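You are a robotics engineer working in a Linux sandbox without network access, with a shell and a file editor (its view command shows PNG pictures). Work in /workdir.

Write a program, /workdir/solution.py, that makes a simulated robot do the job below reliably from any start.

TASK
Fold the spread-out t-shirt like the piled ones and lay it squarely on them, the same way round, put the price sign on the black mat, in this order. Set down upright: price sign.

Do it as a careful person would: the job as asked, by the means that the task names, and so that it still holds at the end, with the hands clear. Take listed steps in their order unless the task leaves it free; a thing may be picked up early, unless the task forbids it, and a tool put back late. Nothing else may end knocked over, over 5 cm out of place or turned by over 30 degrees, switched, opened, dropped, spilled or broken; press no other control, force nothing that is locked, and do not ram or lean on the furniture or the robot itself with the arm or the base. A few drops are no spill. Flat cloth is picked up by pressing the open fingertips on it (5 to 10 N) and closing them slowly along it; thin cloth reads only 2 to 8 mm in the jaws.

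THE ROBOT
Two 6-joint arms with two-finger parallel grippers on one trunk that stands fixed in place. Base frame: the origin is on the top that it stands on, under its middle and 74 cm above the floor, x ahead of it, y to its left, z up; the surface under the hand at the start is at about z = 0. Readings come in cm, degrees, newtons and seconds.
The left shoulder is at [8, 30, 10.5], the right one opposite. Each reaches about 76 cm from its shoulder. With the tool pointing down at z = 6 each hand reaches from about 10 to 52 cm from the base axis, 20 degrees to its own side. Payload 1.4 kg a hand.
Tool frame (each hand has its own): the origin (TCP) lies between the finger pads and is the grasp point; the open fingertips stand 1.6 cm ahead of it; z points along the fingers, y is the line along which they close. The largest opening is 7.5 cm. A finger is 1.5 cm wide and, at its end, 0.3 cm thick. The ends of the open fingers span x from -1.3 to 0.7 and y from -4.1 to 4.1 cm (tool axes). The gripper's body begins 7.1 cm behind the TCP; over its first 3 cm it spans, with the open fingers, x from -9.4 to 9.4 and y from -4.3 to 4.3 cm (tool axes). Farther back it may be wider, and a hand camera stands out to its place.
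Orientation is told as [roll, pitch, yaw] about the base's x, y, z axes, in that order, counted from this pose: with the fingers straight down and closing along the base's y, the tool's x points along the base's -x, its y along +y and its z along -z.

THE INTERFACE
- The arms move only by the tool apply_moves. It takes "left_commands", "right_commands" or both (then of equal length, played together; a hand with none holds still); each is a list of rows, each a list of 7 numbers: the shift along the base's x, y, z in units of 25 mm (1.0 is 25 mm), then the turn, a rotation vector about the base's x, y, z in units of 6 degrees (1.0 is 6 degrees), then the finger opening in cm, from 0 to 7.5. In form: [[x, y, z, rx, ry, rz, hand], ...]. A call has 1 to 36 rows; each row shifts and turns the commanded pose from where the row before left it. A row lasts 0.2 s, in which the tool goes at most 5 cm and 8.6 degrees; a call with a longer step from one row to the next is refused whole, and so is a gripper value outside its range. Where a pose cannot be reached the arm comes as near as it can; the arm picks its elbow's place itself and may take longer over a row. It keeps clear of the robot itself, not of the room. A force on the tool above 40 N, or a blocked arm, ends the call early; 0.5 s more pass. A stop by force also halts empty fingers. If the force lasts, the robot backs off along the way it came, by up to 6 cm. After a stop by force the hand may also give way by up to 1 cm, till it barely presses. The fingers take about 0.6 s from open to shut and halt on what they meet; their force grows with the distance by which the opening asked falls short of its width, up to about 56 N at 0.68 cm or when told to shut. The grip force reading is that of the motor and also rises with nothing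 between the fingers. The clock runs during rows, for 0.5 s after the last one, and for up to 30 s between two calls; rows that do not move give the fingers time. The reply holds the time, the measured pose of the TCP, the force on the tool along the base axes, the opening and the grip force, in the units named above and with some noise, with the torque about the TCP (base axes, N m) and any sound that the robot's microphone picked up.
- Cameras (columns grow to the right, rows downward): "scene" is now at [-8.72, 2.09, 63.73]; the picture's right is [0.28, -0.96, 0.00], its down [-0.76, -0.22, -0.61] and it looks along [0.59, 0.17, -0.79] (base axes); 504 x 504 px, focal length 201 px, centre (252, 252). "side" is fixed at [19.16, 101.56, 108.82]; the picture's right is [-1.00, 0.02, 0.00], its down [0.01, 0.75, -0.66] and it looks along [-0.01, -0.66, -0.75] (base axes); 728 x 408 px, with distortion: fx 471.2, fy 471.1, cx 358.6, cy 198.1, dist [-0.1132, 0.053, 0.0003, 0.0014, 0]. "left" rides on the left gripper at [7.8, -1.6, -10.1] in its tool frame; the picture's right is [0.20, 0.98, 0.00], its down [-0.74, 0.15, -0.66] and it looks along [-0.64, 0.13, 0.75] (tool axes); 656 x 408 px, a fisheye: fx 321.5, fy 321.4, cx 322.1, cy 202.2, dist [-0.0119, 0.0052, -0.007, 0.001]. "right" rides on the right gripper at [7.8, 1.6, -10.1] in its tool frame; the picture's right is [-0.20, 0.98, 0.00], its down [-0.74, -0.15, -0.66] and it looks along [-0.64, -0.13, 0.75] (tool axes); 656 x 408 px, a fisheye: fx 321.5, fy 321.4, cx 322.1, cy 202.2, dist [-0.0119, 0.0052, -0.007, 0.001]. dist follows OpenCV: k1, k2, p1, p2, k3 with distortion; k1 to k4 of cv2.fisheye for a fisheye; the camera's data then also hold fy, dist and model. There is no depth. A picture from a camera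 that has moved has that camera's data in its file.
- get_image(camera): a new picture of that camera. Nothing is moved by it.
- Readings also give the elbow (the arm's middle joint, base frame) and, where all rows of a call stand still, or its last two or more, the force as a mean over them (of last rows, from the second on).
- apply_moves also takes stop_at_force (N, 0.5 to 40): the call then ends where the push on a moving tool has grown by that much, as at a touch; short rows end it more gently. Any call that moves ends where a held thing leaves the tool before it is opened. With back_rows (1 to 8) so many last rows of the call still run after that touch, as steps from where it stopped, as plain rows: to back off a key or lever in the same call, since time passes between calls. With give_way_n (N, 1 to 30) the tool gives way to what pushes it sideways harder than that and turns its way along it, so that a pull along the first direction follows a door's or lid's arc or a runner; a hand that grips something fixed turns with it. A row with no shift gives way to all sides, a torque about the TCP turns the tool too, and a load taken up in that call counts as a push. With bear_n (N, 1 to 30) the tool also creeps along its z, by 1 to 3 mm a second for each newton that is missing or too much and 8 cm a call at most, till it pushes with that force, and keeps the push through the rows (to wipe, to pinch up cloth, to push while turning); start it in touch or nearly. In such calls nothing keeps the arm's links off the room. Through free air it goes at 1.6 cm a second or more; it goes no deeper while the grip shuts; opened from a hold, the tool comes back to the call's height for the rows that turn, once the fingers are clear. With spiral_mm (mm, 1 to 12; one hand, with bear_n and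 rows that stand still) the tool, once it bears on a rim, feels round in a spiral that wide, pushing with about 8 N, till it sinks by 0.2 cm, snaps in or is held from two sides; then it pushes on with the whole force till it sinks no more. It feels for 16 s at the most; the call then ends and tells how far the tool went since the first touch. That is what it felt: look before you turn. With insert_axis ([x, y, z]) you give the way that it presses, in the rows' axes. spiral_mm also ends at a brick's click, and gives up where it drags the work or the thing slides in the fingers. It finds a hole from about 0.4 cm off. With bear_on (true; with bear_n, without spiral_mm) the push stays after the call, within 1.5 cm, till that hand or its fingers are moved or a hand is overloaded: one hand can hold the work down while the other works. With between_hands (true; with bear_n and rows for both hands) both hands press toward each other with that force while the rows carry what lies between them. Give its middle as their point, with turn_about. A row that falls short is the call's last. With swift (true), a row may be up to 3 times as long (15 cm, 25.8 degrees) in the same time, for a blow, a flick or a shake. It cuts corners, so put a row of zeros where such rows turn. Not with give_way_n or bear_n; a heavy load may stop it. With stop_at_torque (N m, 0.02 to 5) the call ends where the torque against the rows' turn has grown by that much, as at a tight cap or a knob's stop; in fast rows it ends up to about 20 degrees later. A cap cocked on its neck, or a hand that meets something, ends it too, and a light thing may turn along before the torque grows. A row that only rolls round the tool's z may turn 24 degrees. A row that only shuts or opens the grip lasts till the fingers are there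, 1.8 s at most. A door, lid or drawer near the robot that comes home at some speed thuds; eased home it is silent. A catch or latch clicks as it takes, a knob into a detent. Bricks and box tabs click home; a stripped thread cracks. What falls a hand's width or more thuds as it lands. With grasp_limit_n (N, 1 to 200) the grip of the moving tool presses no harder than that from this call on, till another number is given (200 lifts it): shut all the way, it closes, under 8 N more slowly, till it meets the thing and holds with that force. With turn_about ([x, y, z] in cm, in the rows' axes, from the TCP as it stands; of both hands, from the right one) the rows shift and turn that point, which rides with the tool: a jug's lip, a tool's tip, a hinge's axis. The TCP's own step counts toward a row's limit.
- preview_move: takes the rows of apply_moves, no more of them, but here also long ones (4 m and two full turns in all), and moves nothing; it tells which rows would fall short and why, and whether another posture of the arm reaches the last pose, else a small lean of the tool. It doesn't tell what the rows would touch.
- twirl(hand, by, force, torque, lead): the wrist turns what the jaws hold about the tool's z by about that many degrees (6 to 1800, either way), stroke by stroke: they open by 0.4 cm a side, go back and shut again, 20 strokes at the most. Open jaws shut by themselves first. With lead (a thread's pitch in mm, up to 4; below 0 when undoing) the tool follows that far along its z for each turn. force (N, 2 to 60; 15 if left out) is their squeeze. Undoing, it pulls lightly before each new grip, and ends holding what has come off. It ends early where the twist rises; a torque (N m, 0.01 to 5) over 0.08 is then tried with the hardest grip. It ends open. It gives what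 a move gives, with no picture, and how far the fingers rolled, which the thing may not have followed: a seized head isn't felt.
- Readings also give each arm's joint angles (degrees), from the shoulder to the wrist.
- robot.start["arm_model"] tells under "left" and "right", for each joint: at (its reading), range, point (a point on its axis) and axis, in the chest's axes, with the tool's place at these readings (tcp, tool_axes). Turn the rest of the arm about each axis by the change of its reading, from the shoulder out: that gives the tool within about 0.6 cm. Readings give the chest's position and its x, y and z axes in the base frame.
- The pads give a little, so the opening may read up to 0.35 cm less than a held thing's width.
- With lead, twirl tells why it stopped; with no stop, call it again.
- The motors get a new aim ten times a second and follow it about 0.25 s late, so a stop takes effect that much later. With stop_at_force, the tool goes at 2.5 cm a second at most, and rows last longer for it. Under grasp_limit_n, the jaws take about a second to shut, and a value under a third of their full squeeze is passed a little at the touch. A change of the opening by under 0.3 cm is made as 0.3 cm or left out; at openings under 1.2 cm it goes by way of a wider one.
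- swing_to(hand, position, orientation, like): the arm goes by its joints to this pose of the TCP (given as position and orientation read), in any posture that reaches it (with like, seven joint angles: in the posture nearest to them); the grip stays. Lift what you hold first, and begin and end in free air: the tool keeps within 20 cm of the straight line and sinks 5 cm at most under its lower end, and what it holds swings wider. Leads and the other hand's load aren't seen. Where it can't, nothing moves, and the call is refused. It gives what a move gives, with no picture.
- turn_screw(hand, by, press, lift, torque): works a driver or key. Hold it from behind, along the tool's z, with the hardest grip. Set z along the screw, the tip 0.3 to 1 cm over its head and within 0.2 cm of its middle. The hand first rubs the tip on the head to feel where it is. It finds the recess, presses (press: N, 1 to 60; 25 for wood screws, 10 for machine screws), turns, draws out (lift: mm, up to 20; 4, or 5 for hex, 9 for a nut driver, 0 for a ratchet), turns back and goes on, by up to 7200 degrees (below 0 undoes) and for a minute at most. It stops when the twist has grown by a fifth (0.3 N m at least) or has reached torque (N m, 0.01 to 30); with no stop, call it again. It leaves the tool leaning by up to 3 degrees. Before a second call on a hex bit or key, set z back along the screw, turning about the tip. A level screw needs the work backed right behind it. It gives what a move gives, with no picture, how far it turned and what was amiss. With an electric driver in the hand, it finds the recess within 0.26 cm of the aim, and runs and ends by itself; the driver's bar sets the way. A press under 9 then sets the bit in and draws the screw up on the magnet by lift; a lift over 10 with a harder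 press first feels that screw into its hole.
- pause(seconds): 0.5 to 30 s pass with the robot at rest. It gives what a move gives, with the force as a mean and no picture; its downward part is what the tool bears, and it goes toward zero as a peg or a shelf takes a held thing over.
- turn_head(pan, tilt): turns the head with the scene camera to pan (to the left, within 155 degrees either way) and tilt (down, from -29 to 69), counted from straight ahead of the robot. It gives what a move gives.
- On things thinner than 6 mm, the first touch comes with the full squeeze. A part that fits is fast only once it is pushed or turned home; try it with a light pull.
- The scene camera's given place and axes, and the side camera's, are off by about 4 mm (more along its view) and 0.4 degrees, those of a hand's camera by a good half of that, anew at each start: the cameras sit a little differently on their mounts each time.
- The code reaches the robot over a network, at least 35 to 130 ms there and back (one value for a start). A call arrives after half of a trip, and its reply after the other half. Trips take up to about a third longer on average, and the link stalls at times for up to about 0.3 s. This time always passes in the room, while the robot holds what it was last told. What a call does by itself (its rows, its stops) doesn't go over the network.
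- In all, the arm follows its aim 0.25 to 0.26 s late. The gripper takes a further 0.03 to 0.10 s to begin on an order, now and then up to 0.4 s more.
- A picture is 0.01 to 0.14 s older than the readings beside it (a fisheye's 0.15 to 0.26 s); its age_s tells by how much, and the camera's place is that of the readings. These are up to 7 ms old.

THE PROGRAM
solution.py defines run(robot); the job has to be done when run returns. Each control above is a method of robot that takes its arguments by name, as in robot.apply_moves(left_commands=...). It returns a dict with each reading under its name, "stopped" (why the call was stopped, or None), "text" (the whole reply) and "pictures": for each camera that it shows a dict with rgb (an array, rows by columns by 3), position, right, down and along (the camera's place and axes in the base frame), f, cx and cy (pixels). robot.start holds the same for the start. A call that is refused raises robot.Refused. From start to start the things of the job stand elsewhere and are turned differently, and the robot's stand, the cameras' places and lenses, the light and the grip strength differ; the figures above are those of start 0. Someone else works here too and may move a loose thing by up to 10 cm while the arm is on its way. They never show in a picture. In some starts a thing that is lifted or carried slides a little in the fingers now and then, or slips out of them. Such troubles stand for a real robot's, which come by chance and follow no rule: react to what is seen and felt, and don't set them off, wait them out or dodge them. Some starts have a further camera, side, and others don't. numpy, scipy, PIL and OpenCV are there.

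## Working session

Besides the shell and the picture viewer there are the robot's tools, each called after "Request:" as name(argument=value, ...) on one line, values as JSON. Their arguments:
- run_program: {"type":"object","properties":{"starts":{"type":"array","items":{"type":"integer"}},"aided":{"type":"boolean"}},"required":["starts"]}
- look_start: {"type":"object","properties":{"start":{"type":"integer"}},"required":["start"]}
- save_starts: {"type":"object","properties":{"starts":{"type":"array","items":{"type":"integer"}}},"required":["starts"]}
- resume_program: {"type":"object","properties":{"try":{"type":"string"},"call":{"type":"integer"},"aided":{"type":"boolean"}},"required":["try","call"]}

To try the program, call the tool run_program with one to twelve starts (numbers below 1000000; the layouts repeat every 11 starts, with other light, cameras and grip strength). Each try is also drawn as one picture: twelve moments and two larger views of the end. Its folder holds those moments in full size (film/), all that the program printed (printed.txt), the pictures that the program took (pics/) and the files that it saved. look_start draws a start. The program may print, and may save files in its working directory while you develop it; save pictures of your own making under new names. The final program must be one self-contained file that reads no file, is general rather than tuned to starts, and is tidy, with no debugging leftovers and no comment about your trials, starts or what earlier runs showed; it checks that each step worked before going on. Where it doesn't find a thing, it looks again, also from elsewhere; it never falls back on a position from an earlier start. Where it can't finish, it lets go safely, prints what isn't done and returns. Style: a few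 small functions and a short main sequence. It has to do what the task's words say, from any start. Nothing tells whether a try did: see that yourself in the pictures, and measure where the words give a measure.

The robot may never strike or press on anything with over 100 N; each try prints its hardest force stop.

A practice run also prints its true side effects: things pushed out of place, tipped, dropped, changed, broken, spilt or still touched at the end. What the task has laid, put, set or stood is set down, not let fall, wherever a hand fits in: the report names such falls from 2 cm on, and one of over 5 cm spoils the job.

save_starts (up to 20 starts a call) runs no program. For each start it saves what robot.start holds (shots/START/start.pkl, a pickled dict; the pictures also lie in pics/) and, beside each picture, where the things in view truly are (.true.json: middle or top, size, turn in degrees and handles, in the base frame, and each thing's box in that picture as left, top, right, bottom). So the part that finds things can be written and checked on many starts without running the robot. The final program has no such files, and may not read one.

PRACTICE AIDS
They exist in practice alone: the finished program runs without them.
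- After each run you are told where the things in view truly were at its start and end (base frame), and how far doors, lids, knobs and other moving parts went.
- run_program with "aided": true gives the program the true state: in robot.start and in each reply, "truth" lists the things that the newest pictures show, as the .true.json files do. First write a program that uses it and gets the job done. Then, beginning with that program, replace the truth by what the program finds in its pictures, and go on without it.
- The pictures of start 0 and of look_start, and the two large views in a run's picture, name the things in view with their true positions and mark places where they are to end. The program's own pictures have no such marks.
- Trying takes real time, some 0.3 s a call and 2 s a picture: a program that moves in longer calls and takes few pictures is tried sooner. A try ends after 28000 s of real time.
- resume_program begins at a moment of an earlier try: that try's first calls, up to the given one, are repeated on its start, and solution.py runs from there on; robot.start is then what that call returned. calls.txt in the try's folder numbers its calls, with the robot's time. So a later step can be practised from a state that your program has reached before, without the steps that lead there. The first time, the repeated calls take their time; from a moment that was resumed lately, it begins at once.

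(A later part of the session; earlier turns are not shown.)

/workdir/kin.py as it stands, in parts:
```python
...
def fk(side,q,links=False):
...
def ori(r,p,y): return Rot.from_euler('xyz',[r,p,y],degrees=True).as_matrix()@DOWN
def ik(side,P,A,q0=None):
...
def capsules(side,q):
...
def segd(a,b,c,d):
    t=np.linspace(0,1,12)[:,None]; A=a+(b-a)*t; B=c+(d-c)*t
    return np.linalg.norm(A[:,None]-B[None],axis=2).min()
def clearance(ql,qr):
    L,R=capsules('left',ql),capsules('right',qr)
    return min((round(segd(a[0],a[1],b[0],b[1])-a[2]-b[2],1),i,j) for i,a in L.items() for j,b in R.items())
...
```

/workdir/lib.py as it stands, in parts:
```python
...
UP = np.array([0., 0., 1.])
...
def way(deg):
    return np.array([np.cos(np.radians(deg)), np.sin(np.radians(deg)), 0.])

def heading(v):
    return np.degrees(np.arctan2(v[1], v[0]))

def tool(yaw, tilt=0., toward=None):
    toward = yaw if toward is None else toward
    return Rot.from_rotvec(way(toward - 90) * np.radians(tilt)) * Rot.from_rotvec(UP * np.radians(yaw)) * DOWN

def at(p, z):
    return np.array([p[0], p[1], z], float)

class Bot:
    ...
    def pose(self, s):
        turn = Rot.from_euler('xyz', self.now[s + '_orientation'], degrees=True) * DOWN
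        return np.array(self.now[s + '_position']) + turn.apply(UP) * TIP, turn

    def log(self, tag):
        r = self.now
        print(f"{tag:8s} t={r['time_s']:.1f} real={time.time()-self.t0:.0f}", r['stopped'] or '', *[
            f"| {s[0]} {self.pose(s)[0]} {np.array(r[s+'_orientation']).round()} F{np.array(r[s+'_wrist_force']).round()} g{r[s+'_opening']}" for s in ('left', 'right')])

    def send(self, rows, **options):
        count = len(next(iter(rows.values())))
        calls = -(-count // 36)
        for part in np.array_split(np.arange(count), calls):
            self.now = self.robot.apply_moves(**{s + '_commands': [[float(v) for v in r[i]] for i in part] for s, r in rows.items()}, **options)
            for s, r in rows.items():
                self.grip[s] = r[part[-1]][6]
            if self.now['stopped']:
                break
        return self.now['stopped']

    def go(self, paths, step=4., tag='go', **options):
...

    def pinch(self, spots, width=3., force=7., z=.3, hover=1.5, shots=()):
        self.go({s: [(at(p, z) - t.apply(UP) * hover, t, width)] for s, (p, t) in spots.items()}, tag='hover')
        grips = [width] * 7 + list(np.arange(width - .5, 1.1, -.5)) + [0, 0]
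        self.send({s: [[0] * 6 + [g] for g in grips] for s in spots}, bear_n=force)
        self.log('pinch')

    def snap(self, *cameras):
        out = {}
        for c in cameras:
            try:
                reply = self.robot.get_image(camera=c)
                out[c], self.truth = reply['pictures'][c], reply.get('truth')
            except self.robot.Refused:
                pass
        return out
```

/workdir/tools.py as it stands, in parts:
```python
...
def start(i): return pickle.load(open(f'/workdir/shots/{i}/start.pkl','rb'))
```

View /workdir/tmp/z.png

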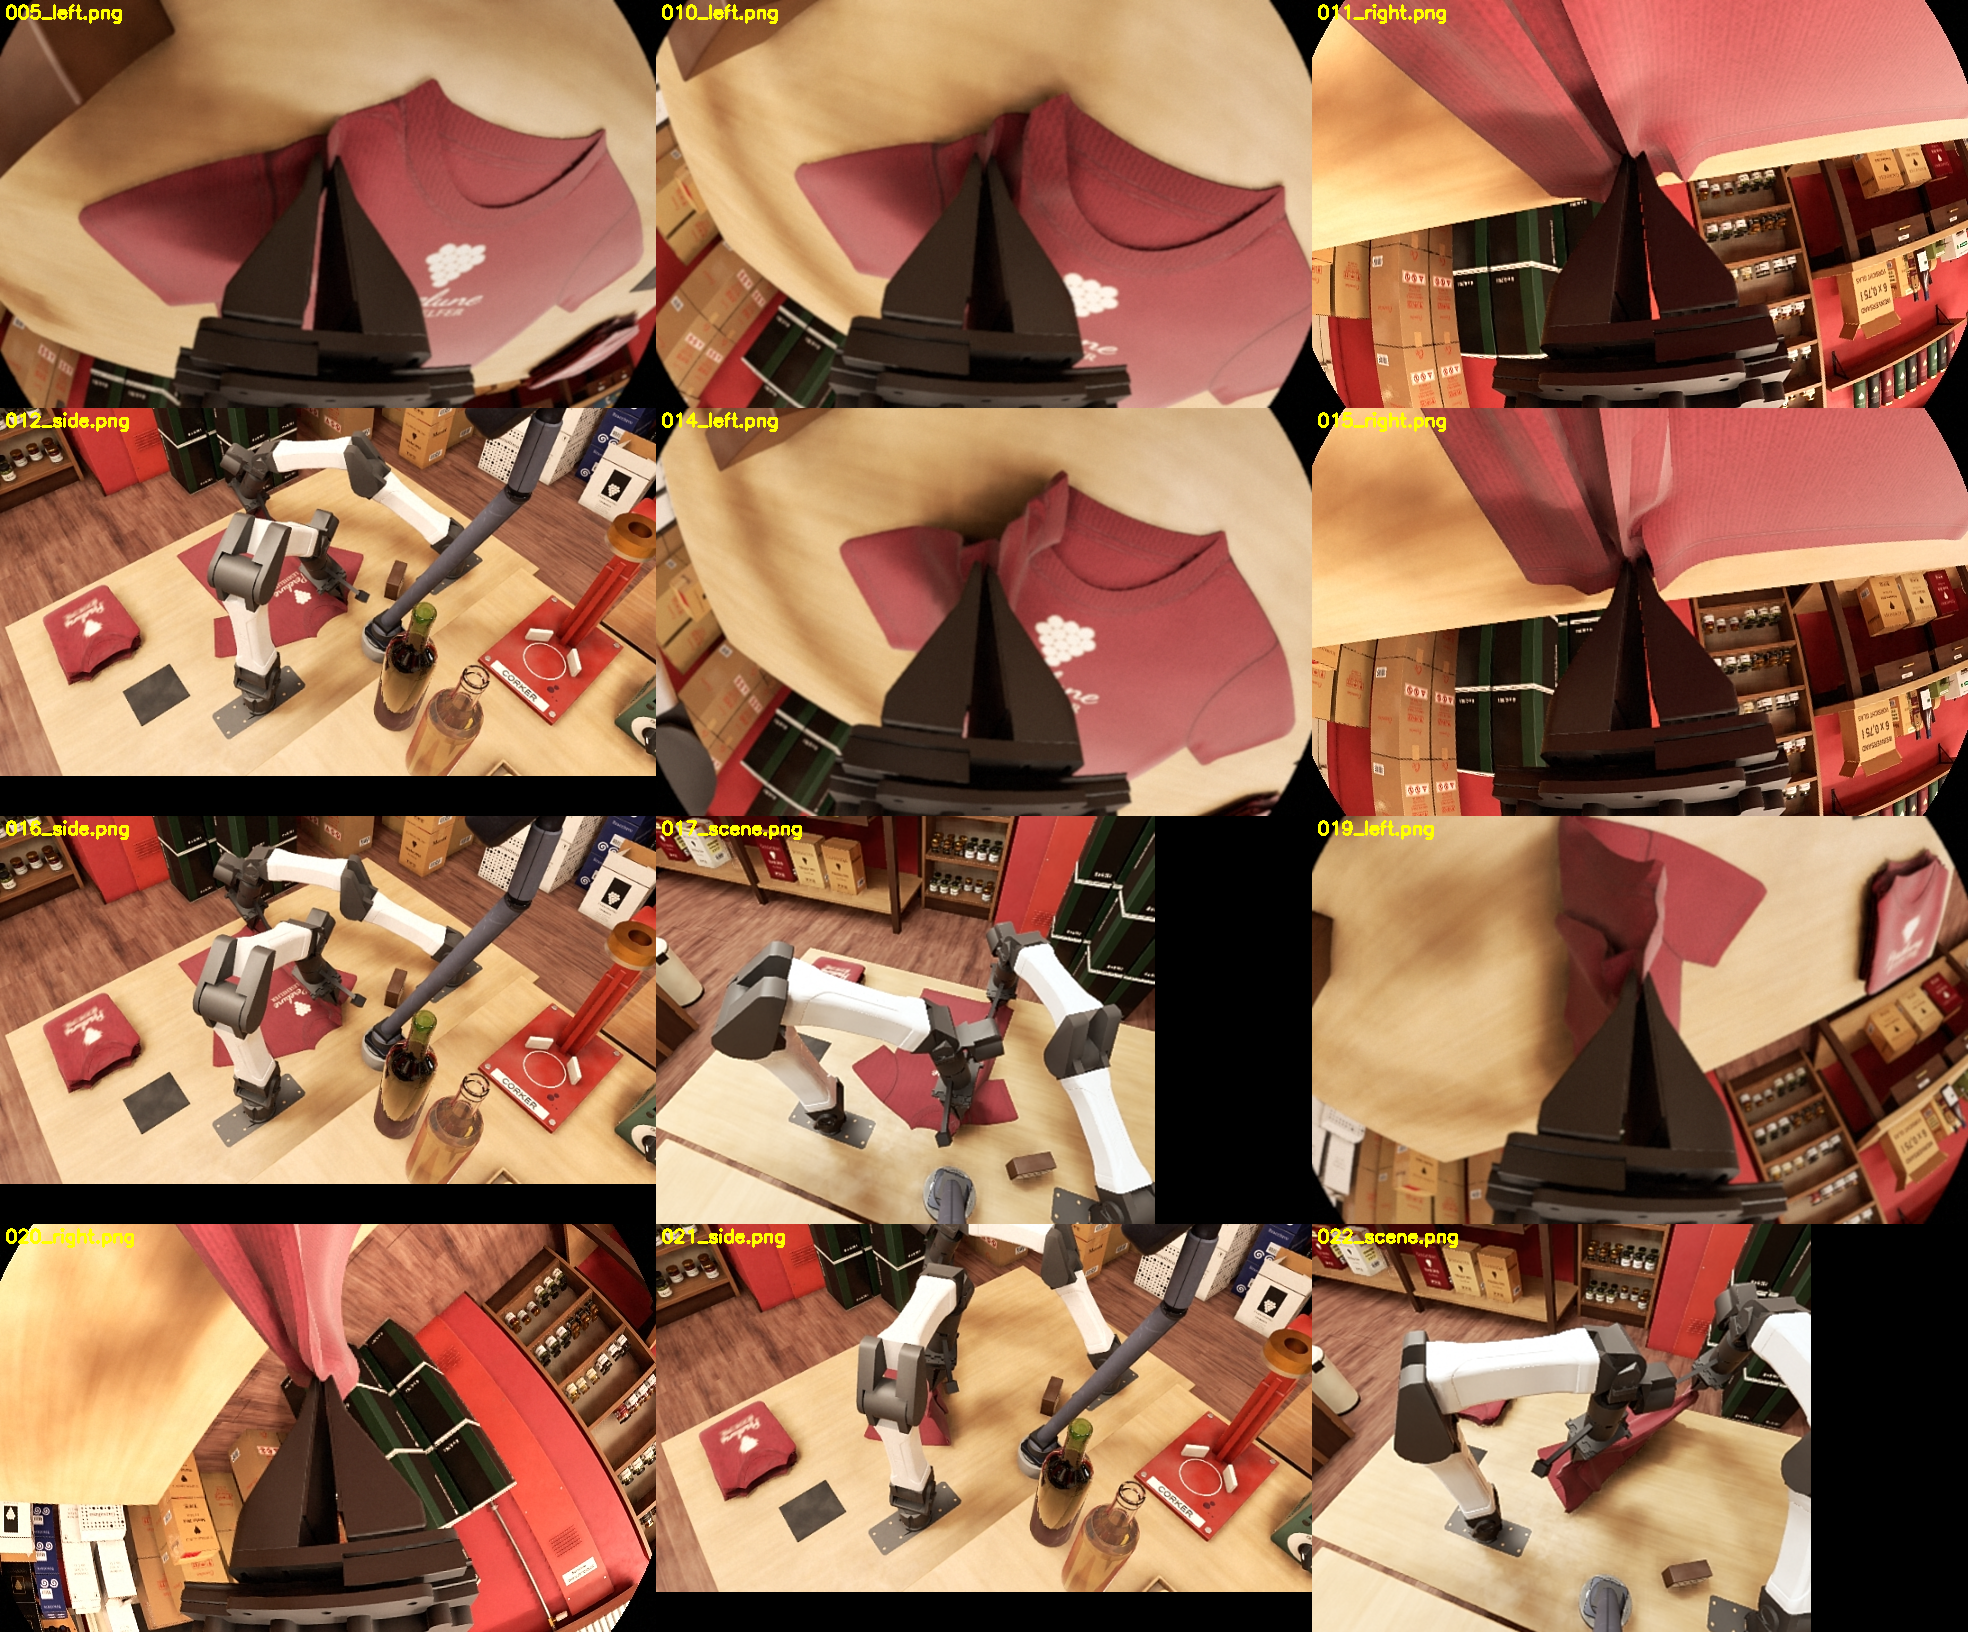

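View /workdir/tmp/z2.png

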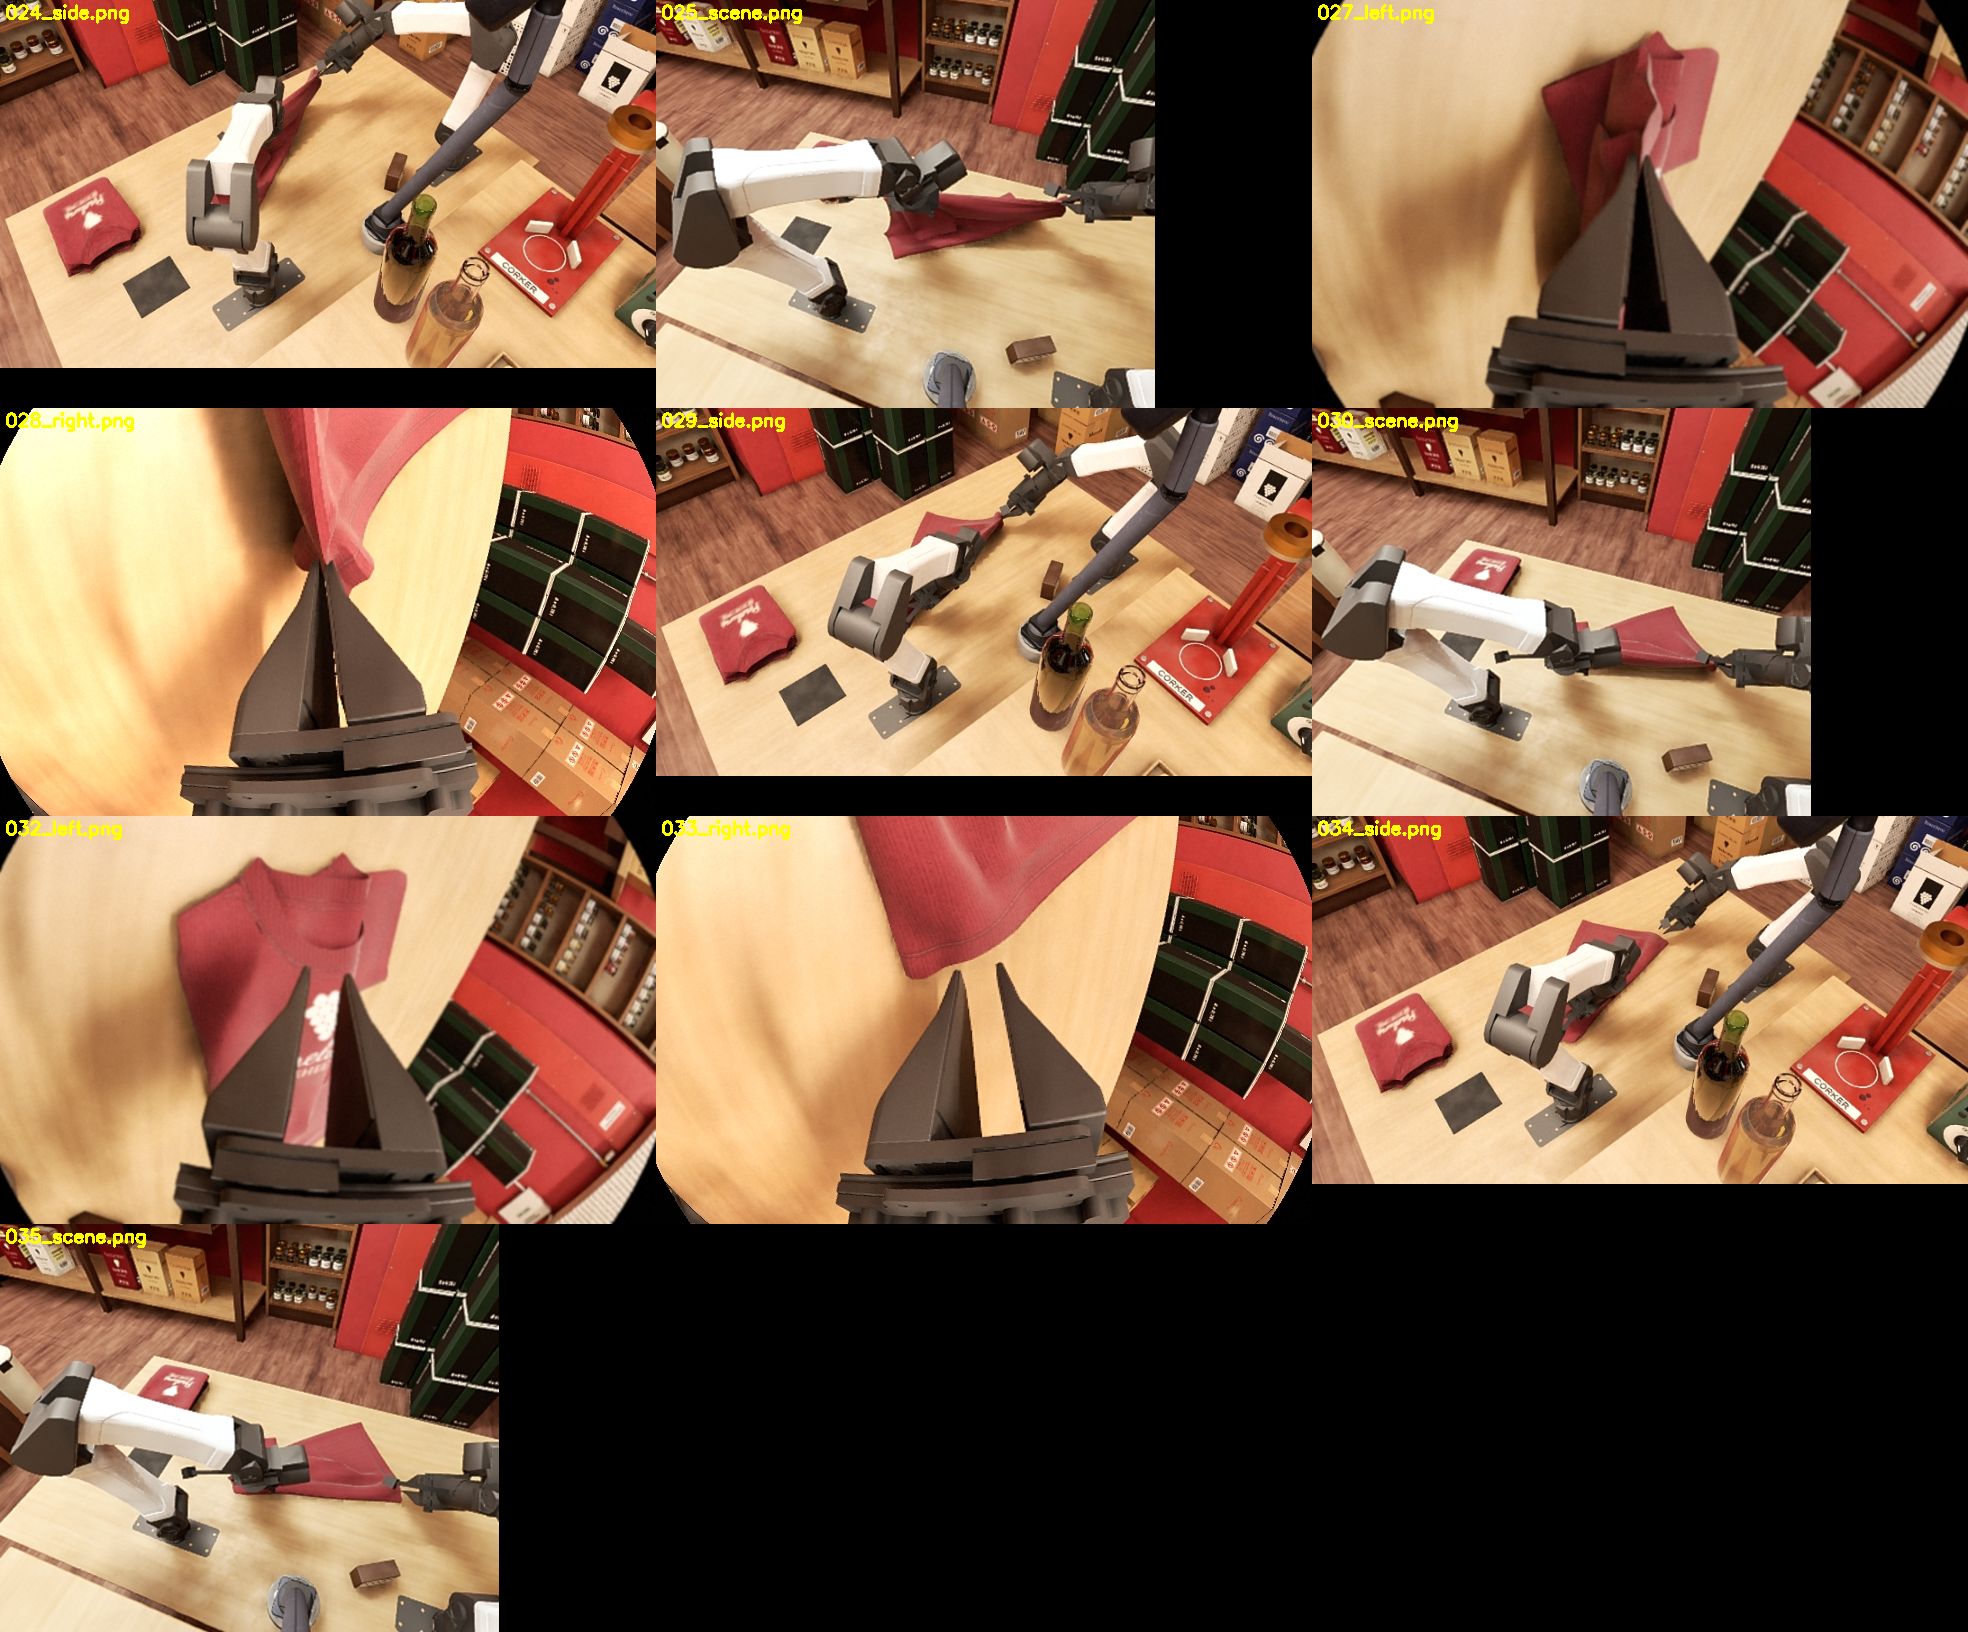

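```bash
cd /workdir && cat > fake.py <<'E'
import numpy as np, json, glob
from kin import *
import kin
from tools import start
def selfclear(side,q):
    C=capsules(side,q); y=30 if side=='left' else -30
    obs=dict(base=(np.array([6,y,0.]),np.array([6,y,10.]),5.),upper=C['upper'],mastfoot=(np.array([0,0,0.]),np.array([0,0,6.]),5.5),mast=(np.array([0,0,8.]),np.array([-12,0,45.]),2.5))
    return min((round(segd(C[i][0],C[i][1],b[0],b[1])-C[i][2]-b[2],1),i,j) for i in ('body','cam','fing','hand','motor') for j,b in obs.items())
def lowest(side,q):
    P,A=fk(side,q); x,y,z=A.T
    pts=[P-z*7.1+a*x*9.4+b*y*4.3 for a in(-1,1) for b in(-1,1)]+[P-z*10+x*10+b*y*2 for b in (-1,1)]
    return min(p[2] for p in pts)
class Fake:
    class Refused(Exception): pass
    def __init__(s,i,verbose=True):
        s.start=start(i); s.now=dict(s.start); s.t=0; s.verbose=verbose; s.worst=[]
        T={}
        for f in glob.glob(f'/workdir/shots/{i}/pics/*.true.json'):
            for t in json.load(open(f))['things']: T[t['name']+str(t.get('centre'))]=t
        s.start['truth']=list(T.values())
        s.P={k:np.array(s.start[k+'_position'],float) for k in('left','right')}; s.A={k:ori(*s.start[k+'_orientation']) for k in s.P}
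        s.q={k:np.array(s.start[k+'_joint angles']) for k in s.P}
    def apply_moves(s,left_commands=None,right_commands=None,**o):
        cm={k:v for k,v in(('left',left_commands),('right',right_commands)) if v}
        n=len(next(iter(cm.values()))); assert n<=36 and all(len(v)==n for v in cm.values())
        err=(0,);cl=(99,);sc=(99,);lo=99
        for i in range(n):
            for k,v in cm.items():
                r=np.array(v[i]); assert np.linalg.norm(r[:3])<=2.001*(3 if o.get('swift') else 1) and np.linalg.norm(r[3:6])*6<=24.01 and 0<=r[6]<=7.5,r
                s.P[k]=s.P[k]+r[:3]*2.5; s.A[k]=Rot.from_rotvec(np.radians(r[3:6]*6)).as_matrix()@s.A[k]
                if r[:6].any():
                    s.q[k],e=ik(k,s.P[k],s.A[k],s.q[k]); err=max(err,(round(e,1),k,i)); sc=min(sc,selfclear(k,s.q[k])+(k,i)); lo=min(lo,lowest(k,s.q[k]))
                s.now[k+'_opening']=max(r[6],.3); s.now[k+'_grasp_force']=50 if r[6]<.1 else 0
            cl=min(cl,clearance(s.q['left'],s.q['right'])+(i,))
        s.t+=n*.2+.6
        bad=err[0]>.25 or cl[0]<4 or sc[0]<3.5 or lo<1.5
        if s.verbose or bad: print('   ','!!!' if bad else 'ok ',n,'rows err',*err,'| arms',*cl,'| self',*sc,'| low %.1f'%lo)
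        for k in s.P:
            s.now[k+'_position']=list(s.P[k]); s.now[k+'_orientation']=list(Rot.from_matrix(s.A[k]@kin.DOWN).as_euler('xyz',degrees=True)); s.now[k+'_joint angles']=list(s.q[k])
        s.now['time_s']=s.t; s.now['text']=''
        return dict(s.now)
    def get_image(s,camera): return {'pictures':{camera:s.start['pictures'][camera]},'truth':s.start['truth']}
    def turn_head(s,**k): return dict(s.now)
    def pause(s,**k): return dict(s.now)
E
python3 - <<'E'
s=open('/workdir/lib.py').read()
s=s.replace("""            if self.now['stopped']:
                break""","""            for line in self.now['text'].splitlines():
                if not line.startswith(('time_s', 'left_', 'right_', 'chest', 'head pan', 'left joints', 'right joints')):
                    print('      note:', line[:300])
            if self.now['stopped']:
                break""")
a=s.index("    def pinch"); b=s.index("    def snap")
s=s[:a]+'''    def pinch(self, spots, width=3., force=6., z=.4, mode='bear'):
        self.go({s: [(at(p, z), t, width)] for s, (p, t) in spots.items()}, 2., tag='touch')
        if mode == 'bear':
            grips = [width] * 4 + list(np.arange(width - .6, .7, -.6)) + [0]
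            self.send({s: [[0] * 6 + [g] for g in grips] for s in spots}, bear_n=force)
        elif mode == 'bear2':
            self.send({s: [[0] * 6 + [width]] * 4 for s in spots}, bear_n=force)
            self.log('bear')
            self.send({s: [[0] * 6 + [g] for g in list(np.arange(width - .6, .7, -.6)) + [0]] for s in spots}, bear_n=force)
        else:
            self.send({s: [[0, 0, -.2, 0, 0, 0, width]] * 2 + [[0] * 6 + [width]] + [[0, 0, 0.001, 0, 0, 0, g] for g in list(np.arange(width - .6, .7, -.6)) + [0, 0]] for s in spots})
        self.log('pinch')

'''+s[b:]
open('/workdir/lib.py','w').write(s)
E
cat > e2.py <<'E'
HOME = {'left': (np.array([30., 42, 12]), tool(30)), 'right': (np.array([34., -33, 12]), tool(20))}
def shirt(b, guess):
    sh = [t for t in b.truth if t['name'] == 'red t-shirt'][0]
    print({k: sh[k] for k in ('own_corners', 'neck', 'top_z', 'lies_open')})
    if FAKE and guess is not None: return guess
    oc = np.array(sh['own_corners']); oc[:, 2] = 0
    return at(sh['neck'], 0), oc[0], oc[1]
FAKE = False
def away(b):
    b.go({s: [HOME[s]] for s in HOME}, 4.9, 'away')
    b.snap('side', 'scene')
def drape(b, ps, ph, side, P, drag):
    """ps, ph: shoulder and hem points; side: +1 if the flap is on the +v side"""
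    a = heading(ph - ps); u = way(a); inward = -side * way(a + 90)
    spots = {'right': (ps, tool(a)), 'left': (ph, tool(a))}
    b.go({s: [(at(p, 4), t, P['width'])] for s, (p, t) in spots.items()}, 4.9, 'hover')
    b.snap('left', 'right')
    b.pinch(spots, P['width'], P['force'], mode=P['mode'])
    b.snap('left', 'right')
    def keys(s, path):
        p = spots[s][0] + u * P['taut'] * (1 if s == 'left' else -1)
        return [(at(p + inward * d, h), tool(a, roll, heading(inward))) for d, h, roll in path]
    H = P['H']; far = side < 0
    b.go({s: keys(s, [(2, 4, 0), (H - 2, H, -8 if far else 22)]) for s in spots}, 3., 'lift')
    b.snap('left', 'right', 'side', 'scene')
    roll = 0 if far else P['roll']
    b.go({s: keys(s, [(H - 5.5, H - 6.5, 0 if far else 20), (7 - drag, 4.5, roll), (1 - drag, 1.5, roll)]) for s in spots}, 2., 'lay')
    b.snap('left', 'right')
    b.go({s: [(p, t, 2.), (p - t.apply(UP) * 3, t), (p - t.apply(UP) * 3 + UP * 5, t)] for s in spots for p, t in [b.pose(s)]}, 3., 'off')
    away(b)
def run(robot):
    b = Bot(robot); b.truth = robot.start['truth']
    neck, hr, hl = shirt(b, None)
    key = round(robot.start['pictures']['scene']['f'])
    P = dict(width=4., force=6, mode='bear', taut=.4, H=17, roll=15, press=3, near_first=True)
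    P.update({201: {}, 230: dict(mode='pos'), 250: dict(mode='bear2', width=3.), 244: dict(width=5.5, near_first=False), 246: dict(mode='pos', width=5., taut=0, roll=0),
              213: dict(force=4, H=19, press=5), 209: dict(near_first=False, taut=.8, mode='pos'), 220: dict(mode='bear2', width=5., force=9)}[key])
    print(P)
    hem = (hr + hl) / 2; a = heading(hem - neck); c = (neck + hem) / 2; L = np.linalg.norm(hem - neck)
    A, C = 75., np.array([35., 9, 0])
    def spots(c, a, z):
        u, v = way(a), way(a + 90)
        return {'left': (at(c + 12 * u + 10 * v, z), tool(a)), 'right': (at(c - 14 * u - 11 * v, z), tool(a))}
    b.go({s: [(at(p, 9), t, 6.), (at(p, .5), t)] for s, (p, t) in spots(c, a, 0).items()}, 4.5, 'down')
    b.send({s: [[0] * 6 + [6.]] * 4 for s in HOME}, bear_n=P['press']); b.log('press')
    z = {s: b.pose(s)[0][2] for s in HOME}
    b.go({s: [spots(c + (C - c) * min(1, 1.5 * k), a + (A - a) * k, z[s])[s] for k in np.linspace(0, 1, 17)[1:]] for s in HOME}, 4., 'spin', bear_n=P['press'])
    b.go({s: [(at(p, 8), t)] for s in HOME for p, t in [b.pose(s)]}, 4., 'up')
    away(b)
    W = 9.7
    for n, side in enumerate((1, -1) if P['near_first'] else (-1, 1)):
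        neck, hr, hl = shirt(b, (C - way(A) * L / 2, C + way(A) * L / 2 - way(A + 90) * 16.6, C + way(A) * L / 2 + way(A + 90) * 16.6))
        corner = hl if side > 0 else hr
        a = heading(corner - neck) - side * np.degrees(np.arctan2(16.6, L)); u, v = way(a), way(a + 90)
        drape(b, neck + 3 * u + side * W * v, corner - 2.5 * u - side * (16.6 - W) * v, side, P, 3 if n == 0 else 0)
    shirt(b, None)
E
cat lib.py e2.py > solution.py; python3 - <<'E'
import solution as S, fake
S.FAKE=True
S.run(fake.Fake(0))
S.Bot.log=lambda s,t:None
for i in (1,3,6): print(i); S.run(fake.Fake(i,False))
E
```

```text
{'own_corners': [[59.9, -0.9, 0.2], [54.9, 32.0, 0.2], [19.4, 35.4, 0.3], [26.9, -14.5, 0.3]], 'neck': [14.4, 9.1, 0.2], 'top_z': 0.8, 'lies_open': 1.0}
{'width': 4.0, 'force': 6, 'mode': 'bear', 'taut': 0.4, 'H': 17, 'roll': 15, 'press': 3, 'near_first': True}
    ok  10 rows err 0.0 right 9 | arms 12.3 cam motor 7 | self 8.7 cam upper left 7 | low 9.2
down     t=2.6 real=0  | l [46.3 24.   0.5] [0. 0. 9.] F[-0. -1.  0.] g6.0 | r [23.7 -0.6  0.5] [0. 0. 9.] F[1. 0. 0.] g6.0
    ok  4 rows err 0 | arms 12.3 cam motor 0 | self 99 | low 99.0
press    t=4.0 real=0  | l [46.3 24.   0.5] [0. 0. 9.] F[-0. -1.  0.] g6.0 | r [23.7 -0.6  0.5] [0. 0. 9.] F[1. 0. 0.] g6.0
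    ok  16 rows err 0.0 right 15 | arms 12.6 cam motor 0 | self 10.2 cam mastfoot right 0 | low 9.2
spin     t=7.8 real=1  | l [28.4 23.2  0.5] [ 0.  0. 75.] F[-0. -1.  0.] g6.0 | r [42.  -7.4  0.5] [ 0.  0. 75.] F[1. 0. 0.] g6.0
    ok  2 rows err 0.0 right 1 | arms 18.2 body body 0 | self 12.5 cam upper right 1 | low 12.9
up       t=8.8 real=1  | l [28.4 23.2  8. ] [ 0.  0. 75.] F[-0. -1.  0.] g6.0 | r [42.  -7.4  8. ] [ 0.  0. 75.] F[1. 0. 0.] g6.0
    ok  7 rows err 0.0 right 6 | arms 23.7 body body 0 | self 7.5 cam upper left 6 | low 17.3
away     t=10.8 real=1  | l [30. 42. 12.] [ 0.  0. 30.] F[-0. -1.  0.] g6.0 | r [ 34. -33.  12.] [ 0.  0. 20.] F[1. 0. 0.] g6.0
{'own_corners': [[59.9, -0.9, 0.2], [54.9, 32.0, 0.2], [19.4, 35.4, 0.3], [26.9, -14.5, 0.3]], 'neck': [14.4, 9.1, 0.2], 'top_z': 0.8, 'lies_open': 1.0}
    ok  7 rows err 0.0 right 6 | arms 12.4 cam motor 6 | self 7.4 cam upper right 3 | low 12.7
hover    t=12.8 real=1  | l [30.6 30.1  4. ] [ 0.  0. 75.] F[-0. -1.  0.] g4.0 | r [20.8 -6.6  4. ] [ 0.  0. 75.] F[1. 0. 0.] g4.0
    ok  2 rows err 0.0 right 1 | arms 12.4 cam motor 0 | self 9.9 cam upper right 0 | low 9.1
touch    t=13.8 real=1  | l [30.6 30.1  0.4] [ 0.  0. 75.] F[-0. -1.  0.] g4.0 | r [20.8 -6.6  0.4] [ 0.  0. 75.] F[1. 0. 0.] g4.0
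    ok  10 rows err 0 | arms 12.4 cam motor 0 | self 99 | low 99.0
pinch    t=16.4 real=1  | l [30.6 30.1  0.4] [ 0.  0. 75.] F[-0. -1.  0.] g0.3 | r [20.8 -6.6  0.4] [ 0.  0. 75.] F[1. 0. 0.] g0.3
    ok  8 rows err 0.0 right 7 | arms 12.9 cam motor 0 | self 10.2 cam upper right 0 | low 10.9
lift     t=18.6 real=1  | l [45.2 26.6 17. ] [-22.   0.  75.] F[-0. -1.  0.] g0.3 | r [ 35.2 -10.9  17. ] [-22.   0.  75.] F[1. 0. 0.] g0.3
    ok  13 rows err 0.0 right 12 | arms 12.8 cam motor 12 | self 8.4 cam upper right 12 | low 8.8
lay      t=21.8 real=1  | l [28.8 31.   1.5] [-15.   0.  75.] F[-0. -1.  0.] g0.3 | r [18.7 -6.5  1.5] [-15.   0.  75.] F[1. 0. 0.] g0.3
    ok  4 rows err 0.0 right 3 | arms 12.8 cam motor 0 | self 7.7 cam upper right 3 | low 8.8
off      t=23.2 real=1  | l [28.  31.2  9.4] [-15.   0.  75.] F[-0. -1.  0.] g2.0 | r [18.  -6.3  9.4] [-15.   0.  75.] F[1. 0. 0.] g2.0
    ok  7 rows err 0.0 right 6 | arms 18.0 cam motor 0 | self 6.0 cam upper right 1 | low 17.1
away     t=25.2 real=2  | l [30. 42. 12.] [ 0.  0. 30.] F[-0. -1.  0.] g2.0 | r [ 34. -33.  12.] [-0.  0. 20.] F[1. 0. 0.] g2.0
{'own_corners': [[59.9, -0.9, 0.2], [54.9, 32.0, 0.2], [19.4, 35.4, 0.3], [26.9, -14.5, 0.3]], 'neck': [14.4, 9.1, 0.2], 'top_z': 0.8, 'lies_open': 1.0}
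    ok  7 rows err 0.0 right 6 | arms 14.7 cam motor 6 | self 9.0 cam upper left 0 | low 12.7
hover    t=27.2 real=2  | l [49.3 25.1  4. ] [ 0.  0. 75.] F[-0. -1.  0.] g4.0 | r [ 39.5 -11.6   4. ] [ 0.  0. 75.] F[1. 0. 0.] g4.0
    ok  2 rows err 0.0 right 1 | arms 14.7 cam motor 0 | self 17.9 cam upper right 0 | low 9.1
touch    t=28.2 real=2  | l [49.3 25.1  0.4] [ 0.  0. 75.] F[-0. -1.  0.] g4.0 | r [ 39.5 -11.6   0.4] [ 0.  0. 75.] F[1. 0. 0.] g4.0
    ok  10 rows err 0 | arms 14.7 cam motor 0 | self 99 | low 99.0
pinch    t=30.8 real=2  | l [49.3 25.1  0.4] [ 0.  0. 75.] F[-0. -1.  0.] g0.3 | r [ 39.5 -11.6   0.4] [ 0.  0. 75.] F[1. 0. 0.] g0.3
    ok  9 rows err 0.0 right 8 | arms 13.4 cam motor 8 | self 8.4 cam upper right 8 | low 10.9
lift     t=33.2 real=2  | l [35.  29.3 17. ] [-8.  0. 75.] F[-0. -1.  0.] g0.3 | r [24.9 -8.1 17. ] [-8.  0. 75.] F[1. 0. 0.] g0.3
    ok  12 rows err 0.0 right 11 | arms 13.5 cam motor 0 | self 9.2 cam upper right 0 | low 10.2
lay      t=36.2 real=2  | l [48.5 25.7  1.5] [ 0.  0. 75.] F[-0. -1.  0.] g0.3 | r [ 38.4 -11.7   1.5] [ 0.  0. 75.] F[1. 0. 0.] g0.3
    ok  5 rows err 0.0 right 4 | arms 15.4 cam motor 0 | self 14.7 cam upper right 4 | low 10.2
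off      t=37.8 real=2  | l [48.5 25.7  9.5] [ 0.  0. 75.] F[-0. -1.  0.] g2.0 | r [ 38.4 -11.7   9.5] [ 0.  0. 75.] F[1. 0. 0.] g2.0
    ok  7 rows err 0.0 right 6 | arms 21.8 cam motor 0 | self 7.5 cam upper left 6 | low 18.6
away     t=39.8 real=3  | l [30. 42. 12.] [ 0.  0. 30.] F[-0. -1.  0.] g2.0 | r [ 34. -33.  12.] [-0.  0. 20.] F[1. 0. 0.] g2.0
{'own_corners': [[59.9, -0.9, 0.2], [54.9, 32.0, 0.2], [19.4, 35.4, 0.3], [26.9, -14.5, 0.3]], 'neck': [14.4, 9.1, 0.2], 'top_z': 0.8, 'lies_open': 1.0}
1
{'own_corners': [[55.4, -8.7, 0.2], [49.3, 24.1, 0.2], [13.7, 26.2, 0.2], [22.9, -23.4, 0.3]], 'neck': [9.7, -0.2, 0.2], 'top_z': 0.8, 'lies_open': 1.0}
{'width': 4.0, 'force': 6, 'mode': 'pos', 'taut': 0.4, 'H': 17, 'roll': 15, 'press': 3, 'near_first': True}
{'own_corners': [[55.4, -8.7, 0.2], [49.3, 24.1, 0.2], [13.7, 26.2, 0.2], [22.9, -23.4, 0.3]], 'neck': [9.7, -0.2, 0.2], 'top_z': 0.8, 'lies_open': 1.0}
{'own_corners': [[55.4, -8.7, 0.2], [49.3, 24.1, 0.2], [13.7, 26.2, 0.2], [22.9, -23.4, 0.3]], 'neck': [9.7, -0.2, 0.2], 'top_z': 0.8, 'lies_open': 1.0}
{'own_corners': [[55.4, -8.7, 0.2], [49.3, 24.1, 0.2], [13.7, 26.2, 0.2], [22.9, -23.4, 0.3]], 'neck': [9.7, -0.2, 0.2], 'top_z': 0.8, 'lies_open': 1.0}
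3
{'own_corners': [[59.7, -3.3, 0.2], [57.3, 29.9, 0.2], [22.2, 36.0, 0.3], [25.8, -14.3, 0.3]], 'neck': [15.2, 10.2, 0.2], 'top_z': 0.9, 'lies_open': 1.0}
{'width': 5.5, 'force': 6, 'mode': 'bear', 'taut': 0.4, 'H': 17, 'roll': 15, 'press': 3, 'near_first': False}
    !!! 10 rows err 0.8 left 7 | arms 12.1 cam motor 8 | self 8.1 cam upper left 5 | low 9.2
{'own_corners': [[59.7, -3.3, 0.2], [57.3, 29.9, 0.2], [22.2, 36.0, 0.3], [25.8, -14.3, 0.3]], 'neck': [15.2, 10.2, 0.2], 'top_z': 0.9, 'lies_open': 1.0}
    !!! 4 rows err 0.8 left 3 | arms 15.7 cam motor 0 | self 14.5 cam upper right 3 | low 10.2
{'own_corners': [[59.7, -3.3, 0.2], [57.3, 29.9, 0.2], [22.2, 36.0, 0.3], [25.8, -14.3, 0.3]], 'neck': [15.2, 10.2, 0.2], 'top_z': 0.9, 'lies_open': 1.0}
{'own_corners': [[59.7, -3.3, 0.2], [57.3, 29.9, 0.2], [22.2, 36.0, 0.3], [25.8, -14.3, 0.3]], 'neck': [15.2, 10.2, 0.2], 'top_z': 0.9, 'lies_open': 1.0}
6
{'own_corners': [[57.8, -11.1, 0.2], [56.9, 22.2, 0.2], [22.1, 29.9, 0.3], [23.4, -20.5, 0.3]], 'neck': [13.9, 4.5, 0.2], 'top_z': 0.9, 'lies_open': 1.0}
{'width': 4.0, 'force': 6, 'mode': 'pos', 'taut': 0.8, 'H': 17, 'roll': 15, 'press': 3, 'near_first': False}
    !!! 9 rows err 1.3 left 6 | arms 12.2 cam motor 7 | self 8.5 cam upper left 4 | low 9.2
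{'own_corners': [[57.8, -11.1, 0.2], [56.9, 22.2, 0.2], [22.1, 29.9, 0.3], [23.4, -20.5, 0.3]], 'neck': [13.9, 4.5, 0.2], 'top_z': 0.9, 'lies_open': 1.0}
    !!! 4 rows err 0.8 left 3 | arms 16.5 cam motor 0 | self 14.7 cam upper right 3 | low 13.2
{'own_corners': [[57.8, -11.1, 0.2], [56.9, 22.2, 0.2], [22.1, 29.9, 0.3], [23.4, -20.5, 0.3]], 'neck': [13.9, 4.5, 0.2], 'top_z': 0.9, 'lies_open': 1.0}
{'own_corners': [[57.8, -11.1, 0.2], [56.9, 22.2, 0.2], [22.1, 29.9, 0.3], [23.4, -20.5, 0.3]], 'neck': [13.9, 4.5, 0.2], 'top_z': 0.9, 'lies_open': 1.0}
```

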